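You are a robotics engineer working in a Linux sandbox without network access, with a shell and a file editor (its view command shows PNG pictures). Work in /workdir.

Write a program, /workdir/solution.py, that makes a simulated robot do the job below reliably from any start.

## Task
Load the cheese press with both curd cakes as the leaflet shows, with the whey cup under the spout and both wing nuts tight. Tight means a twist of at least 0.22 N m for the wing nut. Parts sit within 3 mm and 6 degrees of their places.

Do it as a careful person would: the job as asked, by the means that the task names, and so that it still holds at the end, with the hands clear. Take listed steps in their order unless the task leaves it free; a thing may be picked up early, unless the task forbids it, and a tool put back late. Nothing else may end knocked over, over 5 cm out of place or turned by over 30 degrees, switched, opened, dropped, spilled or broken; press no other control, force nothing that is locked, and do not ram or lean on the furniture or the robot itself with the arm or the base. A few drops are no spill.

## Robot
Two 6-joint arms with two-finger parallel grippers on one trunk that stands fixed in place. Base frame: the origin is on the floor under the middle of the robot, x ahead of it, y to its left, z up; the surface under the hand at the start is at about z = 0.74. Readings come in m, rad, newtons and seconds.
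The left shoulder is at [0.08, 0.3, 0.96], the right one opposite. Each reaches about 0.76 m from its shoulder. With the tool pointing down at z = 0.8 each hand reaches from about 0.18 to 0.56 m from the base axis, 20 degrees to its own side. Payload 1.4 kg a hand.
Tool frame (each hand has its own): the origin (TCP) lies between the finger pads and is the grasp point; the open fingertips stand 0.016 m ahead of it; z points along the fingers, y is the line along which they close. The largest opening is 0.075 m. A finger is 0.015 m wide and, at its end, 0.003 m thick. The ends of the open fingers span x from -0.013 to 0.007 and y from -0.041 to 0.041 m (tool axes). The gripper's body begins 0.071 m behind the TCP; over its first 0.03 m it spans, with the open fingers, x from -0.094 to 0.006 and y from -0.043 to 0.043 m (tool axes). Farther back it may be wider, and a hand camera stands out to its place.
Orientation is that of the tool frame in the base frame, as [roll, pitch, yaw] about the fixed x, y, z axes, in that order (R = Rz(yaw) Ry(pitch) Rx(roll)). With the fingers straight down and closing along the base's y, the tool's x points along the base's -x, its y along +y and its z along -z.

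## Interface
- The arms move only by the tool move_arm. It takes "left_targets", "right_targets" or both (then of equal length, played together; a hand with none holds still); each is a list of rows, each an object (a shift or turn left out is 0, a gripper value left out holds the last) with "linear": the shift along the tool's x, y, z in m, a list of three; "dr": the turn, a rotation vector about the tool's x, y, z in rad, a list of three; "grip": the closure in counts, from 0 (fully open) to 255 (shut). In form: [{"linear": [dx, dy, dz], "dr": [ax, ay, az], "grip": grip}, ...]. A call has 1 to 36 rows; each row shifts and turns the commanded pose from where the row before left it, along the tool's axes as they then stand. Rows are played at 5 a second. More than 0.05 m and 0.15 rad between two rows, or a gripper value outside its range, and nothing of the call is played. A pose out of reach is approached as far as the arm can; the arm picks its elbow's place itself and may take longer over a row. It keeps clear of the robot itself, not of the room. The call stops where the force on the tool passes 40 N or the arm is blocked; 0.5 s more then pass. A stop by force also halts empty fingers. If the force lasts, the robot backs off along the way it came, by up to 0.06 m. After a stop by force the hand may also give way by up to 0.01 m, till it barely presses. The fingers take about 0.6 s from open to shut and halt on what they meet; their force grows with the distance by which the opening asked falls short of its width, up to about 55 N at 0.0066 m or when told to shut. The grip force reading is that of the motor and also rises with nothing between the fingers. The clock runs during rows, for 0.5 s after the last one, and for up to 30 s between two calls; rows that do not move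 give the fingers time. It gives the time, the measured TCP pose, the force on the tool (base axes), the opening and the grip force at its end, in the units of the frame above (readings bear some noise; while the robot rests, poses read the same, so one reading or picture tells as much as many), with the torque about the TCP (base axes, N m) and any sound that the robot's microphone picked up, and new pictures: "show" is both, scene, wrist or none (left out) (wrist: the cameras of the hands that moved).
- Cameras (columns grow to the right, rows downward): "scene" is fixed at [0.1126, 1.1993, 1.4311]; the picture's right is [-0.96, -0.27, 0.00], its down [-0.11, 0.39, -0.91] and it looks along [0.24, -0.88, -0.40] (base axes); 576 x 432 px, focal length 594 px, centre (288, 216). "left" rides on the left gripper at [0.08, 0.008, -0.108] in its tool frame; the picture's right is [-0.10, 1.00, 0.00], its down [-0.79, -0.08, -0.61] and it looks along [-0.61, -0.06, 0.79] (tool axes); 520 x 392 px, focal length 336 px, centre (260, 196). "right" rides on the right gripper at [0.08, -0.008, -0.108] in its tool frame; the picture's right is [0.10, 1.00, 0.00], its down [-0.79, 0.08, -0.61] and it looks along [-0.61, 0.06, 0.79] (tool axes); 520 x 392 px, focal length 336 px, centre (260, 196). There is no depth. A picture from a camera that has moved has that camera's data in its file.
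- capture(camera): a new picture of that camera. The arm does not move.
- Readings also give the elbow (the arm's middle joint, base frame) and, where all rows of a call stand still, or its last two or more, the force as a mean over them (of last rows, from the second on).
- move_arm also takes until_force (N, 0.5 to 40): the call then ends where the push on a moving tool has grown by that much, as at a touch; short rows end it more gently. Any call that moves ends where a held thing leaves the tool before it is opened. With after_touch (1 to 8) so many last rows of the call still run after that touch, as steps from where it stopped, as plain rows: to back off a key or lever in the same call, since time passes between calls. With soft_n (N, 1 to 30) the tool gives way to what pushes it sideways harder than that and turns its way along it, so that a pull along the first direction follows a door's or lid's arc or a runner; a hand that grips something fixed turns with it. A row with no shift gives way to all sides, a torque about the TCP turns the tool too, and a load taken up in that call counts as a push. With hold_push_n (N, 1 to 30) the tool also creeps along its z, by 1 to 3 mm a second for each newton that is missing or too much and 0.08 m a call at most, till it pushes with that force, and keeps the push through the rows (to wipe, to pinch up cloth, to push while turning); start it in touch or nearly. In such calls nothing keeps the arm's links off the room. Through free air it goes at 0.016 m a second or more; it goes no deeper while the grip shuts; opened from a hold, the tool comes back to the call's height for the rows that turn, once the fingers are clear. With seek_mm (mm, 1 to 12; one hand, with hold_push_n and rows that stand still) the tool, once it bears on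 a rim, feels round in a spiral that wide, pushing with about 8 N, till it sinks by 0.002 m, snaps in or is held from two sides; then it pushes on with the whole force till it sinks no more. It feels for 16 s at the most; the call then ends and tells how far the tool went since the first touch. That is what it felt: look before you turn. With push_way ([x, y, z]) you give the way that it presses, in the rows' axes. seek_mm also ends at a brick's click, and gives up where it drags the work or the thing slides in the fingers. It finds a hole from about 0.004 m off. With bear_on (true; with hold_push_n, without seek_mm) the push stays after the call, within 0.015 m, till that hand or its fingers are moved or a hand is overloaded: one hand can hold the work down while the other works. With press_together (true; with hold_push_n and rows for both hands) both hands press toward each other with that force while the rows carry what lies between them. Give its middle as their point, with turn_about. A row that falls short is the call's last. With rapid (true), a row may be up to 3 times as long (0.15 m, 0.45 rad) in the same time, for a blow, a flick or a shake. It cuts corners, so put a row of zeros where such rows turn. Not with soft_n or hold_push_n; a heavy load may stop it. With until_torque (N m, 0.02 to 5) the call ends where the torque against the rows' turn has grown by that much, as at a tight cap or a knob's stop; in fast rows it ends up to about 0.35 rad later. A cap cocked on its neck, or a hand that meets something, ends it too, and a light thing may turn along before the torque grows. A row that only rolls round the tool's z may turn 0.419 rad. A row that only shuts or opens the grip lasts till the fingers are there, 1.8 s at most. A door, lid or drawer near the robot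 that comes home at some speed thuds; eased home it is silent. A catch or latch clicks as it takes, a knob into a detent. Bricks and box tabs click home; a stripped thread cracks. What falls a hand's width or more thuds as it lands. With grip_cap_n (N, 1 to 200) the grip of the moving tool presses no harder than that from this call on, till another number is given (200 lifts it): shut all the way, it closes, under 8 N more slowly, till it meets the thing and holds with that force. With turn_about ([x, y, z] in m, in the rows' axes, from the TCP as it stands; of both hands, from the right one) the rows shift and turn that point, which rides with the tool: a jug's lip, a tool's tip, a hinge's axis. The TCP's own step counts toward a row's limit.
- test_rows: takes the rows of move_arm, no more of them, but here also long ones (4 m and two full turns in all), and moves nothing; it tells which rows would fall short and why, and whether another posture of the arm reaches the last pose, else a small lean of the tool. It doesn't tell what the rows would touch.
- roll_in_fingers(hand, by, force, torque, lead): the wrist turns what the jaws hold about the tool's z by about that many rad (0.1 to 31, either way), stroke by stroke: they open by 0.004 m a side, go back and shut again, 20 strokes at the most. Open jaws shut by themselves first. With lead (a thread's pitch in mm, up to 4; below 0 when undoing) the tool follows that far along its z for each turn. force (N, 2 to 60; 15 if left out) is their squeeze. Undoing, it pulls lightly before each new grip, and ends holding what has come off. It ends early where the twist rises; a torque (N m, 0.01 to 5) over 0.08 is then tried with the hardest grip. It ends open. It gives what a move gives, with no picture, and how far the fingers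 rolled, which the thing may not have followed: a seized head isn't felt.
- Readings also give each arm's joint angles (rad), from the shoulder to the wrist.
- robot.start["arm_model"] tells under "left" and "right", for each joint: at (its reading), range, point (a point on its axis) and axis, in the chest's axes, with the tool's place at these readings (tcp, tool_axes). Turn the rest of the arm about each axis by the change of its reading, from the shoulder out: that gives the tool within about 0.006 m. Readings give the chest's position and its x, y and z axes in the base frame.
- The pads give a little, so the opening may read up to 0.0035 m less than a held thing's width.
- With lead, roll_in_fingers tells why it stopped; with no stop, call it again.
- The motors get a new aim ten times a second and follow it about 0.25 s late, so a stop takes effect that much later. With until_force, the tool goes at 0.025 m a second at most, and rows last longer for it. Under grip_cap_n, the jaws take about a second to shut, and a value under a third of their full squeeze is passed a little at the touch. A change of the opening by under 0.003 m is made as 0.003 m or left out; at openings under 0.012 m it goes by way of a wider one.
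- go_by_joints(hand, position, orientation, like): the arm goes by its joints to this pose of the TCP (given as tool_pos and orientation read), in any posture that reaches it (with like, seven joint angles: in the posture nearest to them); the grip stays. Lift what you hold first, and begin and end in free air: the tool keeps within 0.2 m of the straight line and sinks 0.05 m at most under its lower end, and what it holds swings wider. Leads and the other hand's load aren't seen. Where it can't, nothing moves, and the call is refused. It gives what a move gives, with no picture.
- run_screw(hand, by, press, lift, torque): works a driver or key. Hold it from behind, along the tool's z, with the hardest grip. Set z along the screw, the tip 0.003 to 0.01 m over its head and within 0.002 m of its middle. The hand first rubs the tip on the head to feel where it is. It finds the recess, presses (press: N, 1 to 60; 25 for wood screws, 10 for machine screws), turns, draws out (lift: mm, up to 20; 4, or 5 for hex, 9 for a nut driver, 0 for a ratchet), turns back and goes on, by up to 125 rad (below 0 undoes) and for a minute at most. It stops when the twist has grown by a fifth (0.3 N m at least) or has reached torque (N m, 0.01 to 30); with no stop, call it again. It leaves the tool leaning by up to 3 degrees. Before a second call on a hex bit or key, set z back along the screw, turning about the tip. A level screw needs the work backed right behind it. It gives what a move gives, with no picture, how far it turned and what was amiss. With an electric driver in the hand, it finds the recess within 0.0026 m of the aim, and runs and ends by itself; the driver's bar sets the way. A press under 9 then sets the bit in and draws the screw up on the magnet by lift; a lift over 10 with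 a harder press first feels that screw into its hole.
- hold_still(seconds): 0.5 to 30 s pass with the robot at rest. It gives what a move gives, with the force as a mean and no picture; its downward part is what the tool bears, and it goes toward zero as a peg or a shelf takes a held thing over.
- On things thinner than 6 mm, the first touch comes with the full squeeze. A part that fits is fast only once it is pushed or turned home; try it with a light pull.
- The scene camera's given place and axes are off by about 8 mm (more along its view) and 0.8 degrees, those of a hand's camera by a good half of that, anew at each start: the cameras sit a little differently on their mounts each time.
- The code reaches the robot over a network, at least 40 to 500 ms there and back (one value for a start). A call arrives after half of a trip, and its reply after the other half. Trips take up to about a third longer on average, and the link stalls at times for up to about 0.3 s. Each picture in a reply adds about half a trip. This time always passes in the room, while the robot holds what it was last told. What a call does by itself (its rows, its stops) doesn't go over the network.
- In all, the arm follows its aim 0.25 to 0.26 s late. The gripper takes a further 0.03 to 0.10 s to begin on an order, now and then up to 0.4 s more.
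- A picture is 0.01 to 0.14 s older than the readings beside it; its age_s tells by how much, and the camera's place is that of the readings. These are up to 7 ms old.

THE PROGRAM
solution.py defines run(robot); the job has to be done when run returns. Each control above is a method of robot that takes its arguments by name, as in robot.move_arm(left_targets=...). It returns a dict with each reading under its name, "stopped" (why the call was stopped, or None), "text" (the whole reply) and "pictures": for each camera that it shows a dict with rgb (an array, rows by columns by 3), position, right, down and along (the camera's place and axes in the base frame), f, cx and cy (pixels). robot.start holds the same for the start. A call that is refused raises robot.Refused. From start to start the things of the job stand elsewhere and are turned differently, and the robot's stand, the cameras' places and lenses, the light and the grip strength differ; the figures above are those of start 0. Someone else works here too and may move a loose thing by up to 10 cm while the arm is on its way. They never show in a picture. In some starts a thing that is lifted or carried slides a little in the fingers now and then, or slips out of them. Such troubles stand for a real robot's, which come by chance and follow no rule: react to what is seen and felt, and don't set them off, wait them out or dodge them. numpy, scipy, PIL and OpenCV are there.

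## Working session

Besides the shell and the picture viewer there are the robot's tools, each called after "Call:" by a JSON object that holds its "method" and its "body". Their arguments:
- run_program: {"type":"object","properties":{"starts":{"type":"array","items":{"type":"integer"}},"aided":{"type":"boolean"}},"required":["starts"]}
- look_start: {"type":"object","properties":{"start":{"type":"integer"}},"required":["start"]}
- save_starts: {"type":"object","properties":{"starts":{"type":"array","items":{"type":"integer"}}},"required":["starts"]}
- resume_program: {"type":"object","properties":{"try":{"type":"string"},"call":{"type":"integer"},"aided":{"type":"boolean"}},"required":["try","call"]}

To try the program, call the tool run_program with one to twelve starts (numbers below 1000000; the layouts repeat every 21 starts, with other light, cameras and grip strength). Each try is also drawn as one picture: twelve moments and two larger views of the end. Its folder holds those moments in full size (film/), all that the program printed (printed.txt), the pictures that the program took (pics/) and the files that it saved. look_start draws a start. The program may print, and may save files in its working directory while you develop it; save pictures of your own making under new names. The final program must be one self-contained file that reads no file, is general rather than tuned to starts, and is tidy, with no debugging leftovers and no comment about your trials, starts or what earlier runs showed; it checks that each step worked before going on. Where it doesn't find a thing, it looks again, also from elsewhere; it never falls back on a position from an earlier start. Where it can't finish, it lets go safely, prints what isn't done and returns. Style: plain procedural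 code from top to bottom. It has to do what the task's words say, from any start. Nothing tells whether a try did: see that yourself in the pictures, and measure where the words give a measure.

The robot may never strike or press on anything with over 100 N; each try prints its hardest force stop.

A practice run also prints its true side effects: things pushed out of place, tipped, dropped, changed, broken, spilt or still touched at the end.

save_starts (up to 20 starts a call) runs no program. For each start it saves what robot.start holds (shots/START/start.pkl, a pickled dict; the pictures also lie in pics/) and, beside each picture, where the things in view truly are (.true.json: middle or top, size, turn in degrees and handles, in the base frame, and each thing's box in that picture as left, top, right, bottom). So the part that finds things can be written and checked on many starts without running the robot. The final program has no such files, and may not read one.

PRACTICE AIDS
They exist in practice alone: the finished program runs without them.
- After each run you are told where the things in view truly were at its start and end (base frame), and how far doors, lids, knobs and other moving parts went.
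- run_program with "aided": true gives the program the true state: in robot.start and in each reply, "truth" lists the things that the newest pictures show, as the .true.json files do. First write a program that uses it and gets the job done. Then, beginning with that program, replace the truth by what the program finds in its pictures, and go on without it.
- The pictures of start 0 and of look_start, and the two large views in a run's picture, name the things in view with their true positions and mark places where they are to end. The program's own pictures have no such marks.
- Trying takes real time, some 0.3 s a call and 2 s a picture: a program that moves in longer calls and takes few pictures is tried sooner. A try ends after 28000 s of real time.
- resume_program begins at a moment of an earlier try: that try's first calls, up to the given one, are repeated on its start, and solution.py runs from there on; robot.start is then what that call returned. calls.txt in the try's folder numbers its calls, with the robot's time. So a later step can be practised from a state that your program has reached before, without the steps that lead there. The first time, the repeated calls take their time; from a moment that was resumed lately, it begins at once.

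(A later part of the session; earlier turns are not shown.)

View /workdir/dev/m3.png

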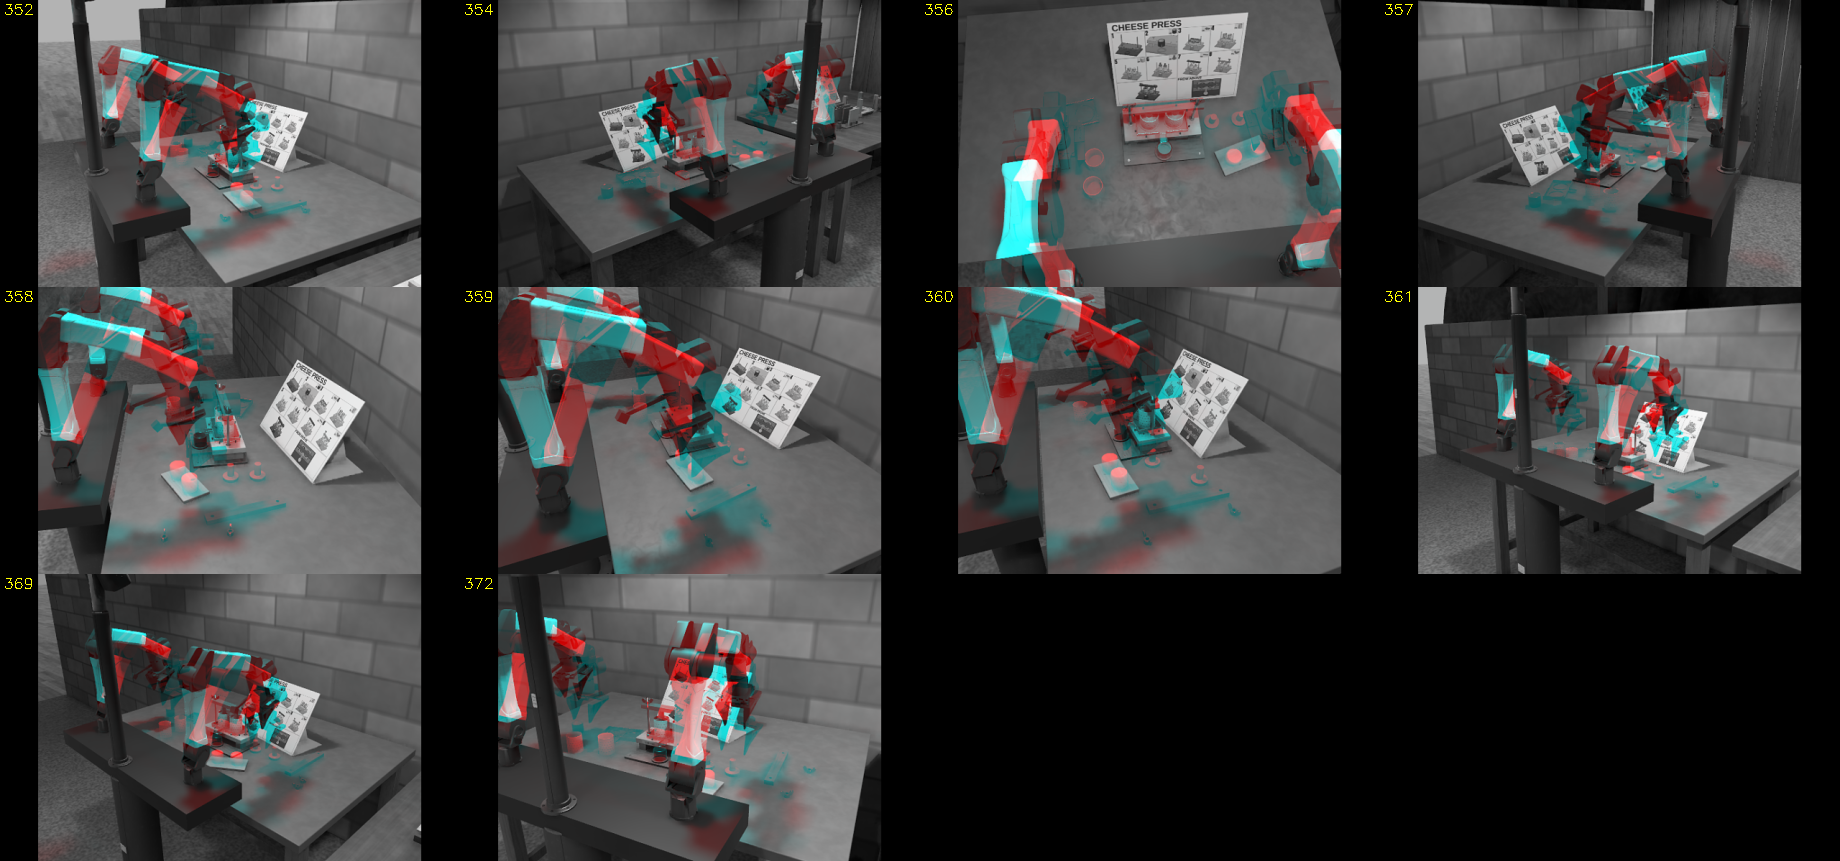

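View /workdir/dev/m.png

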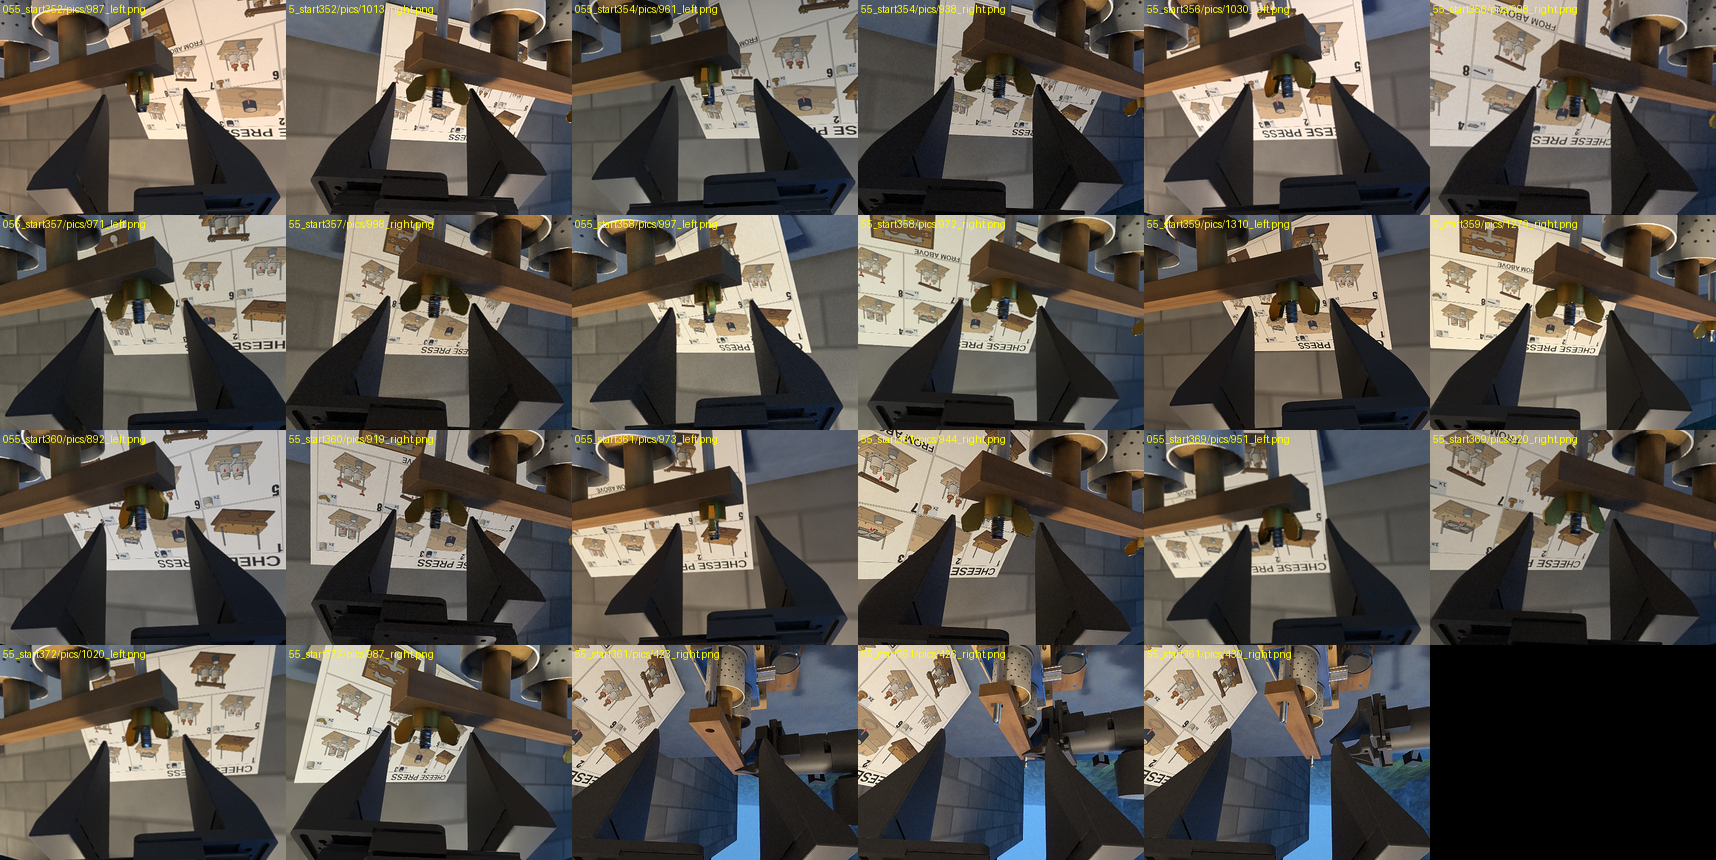

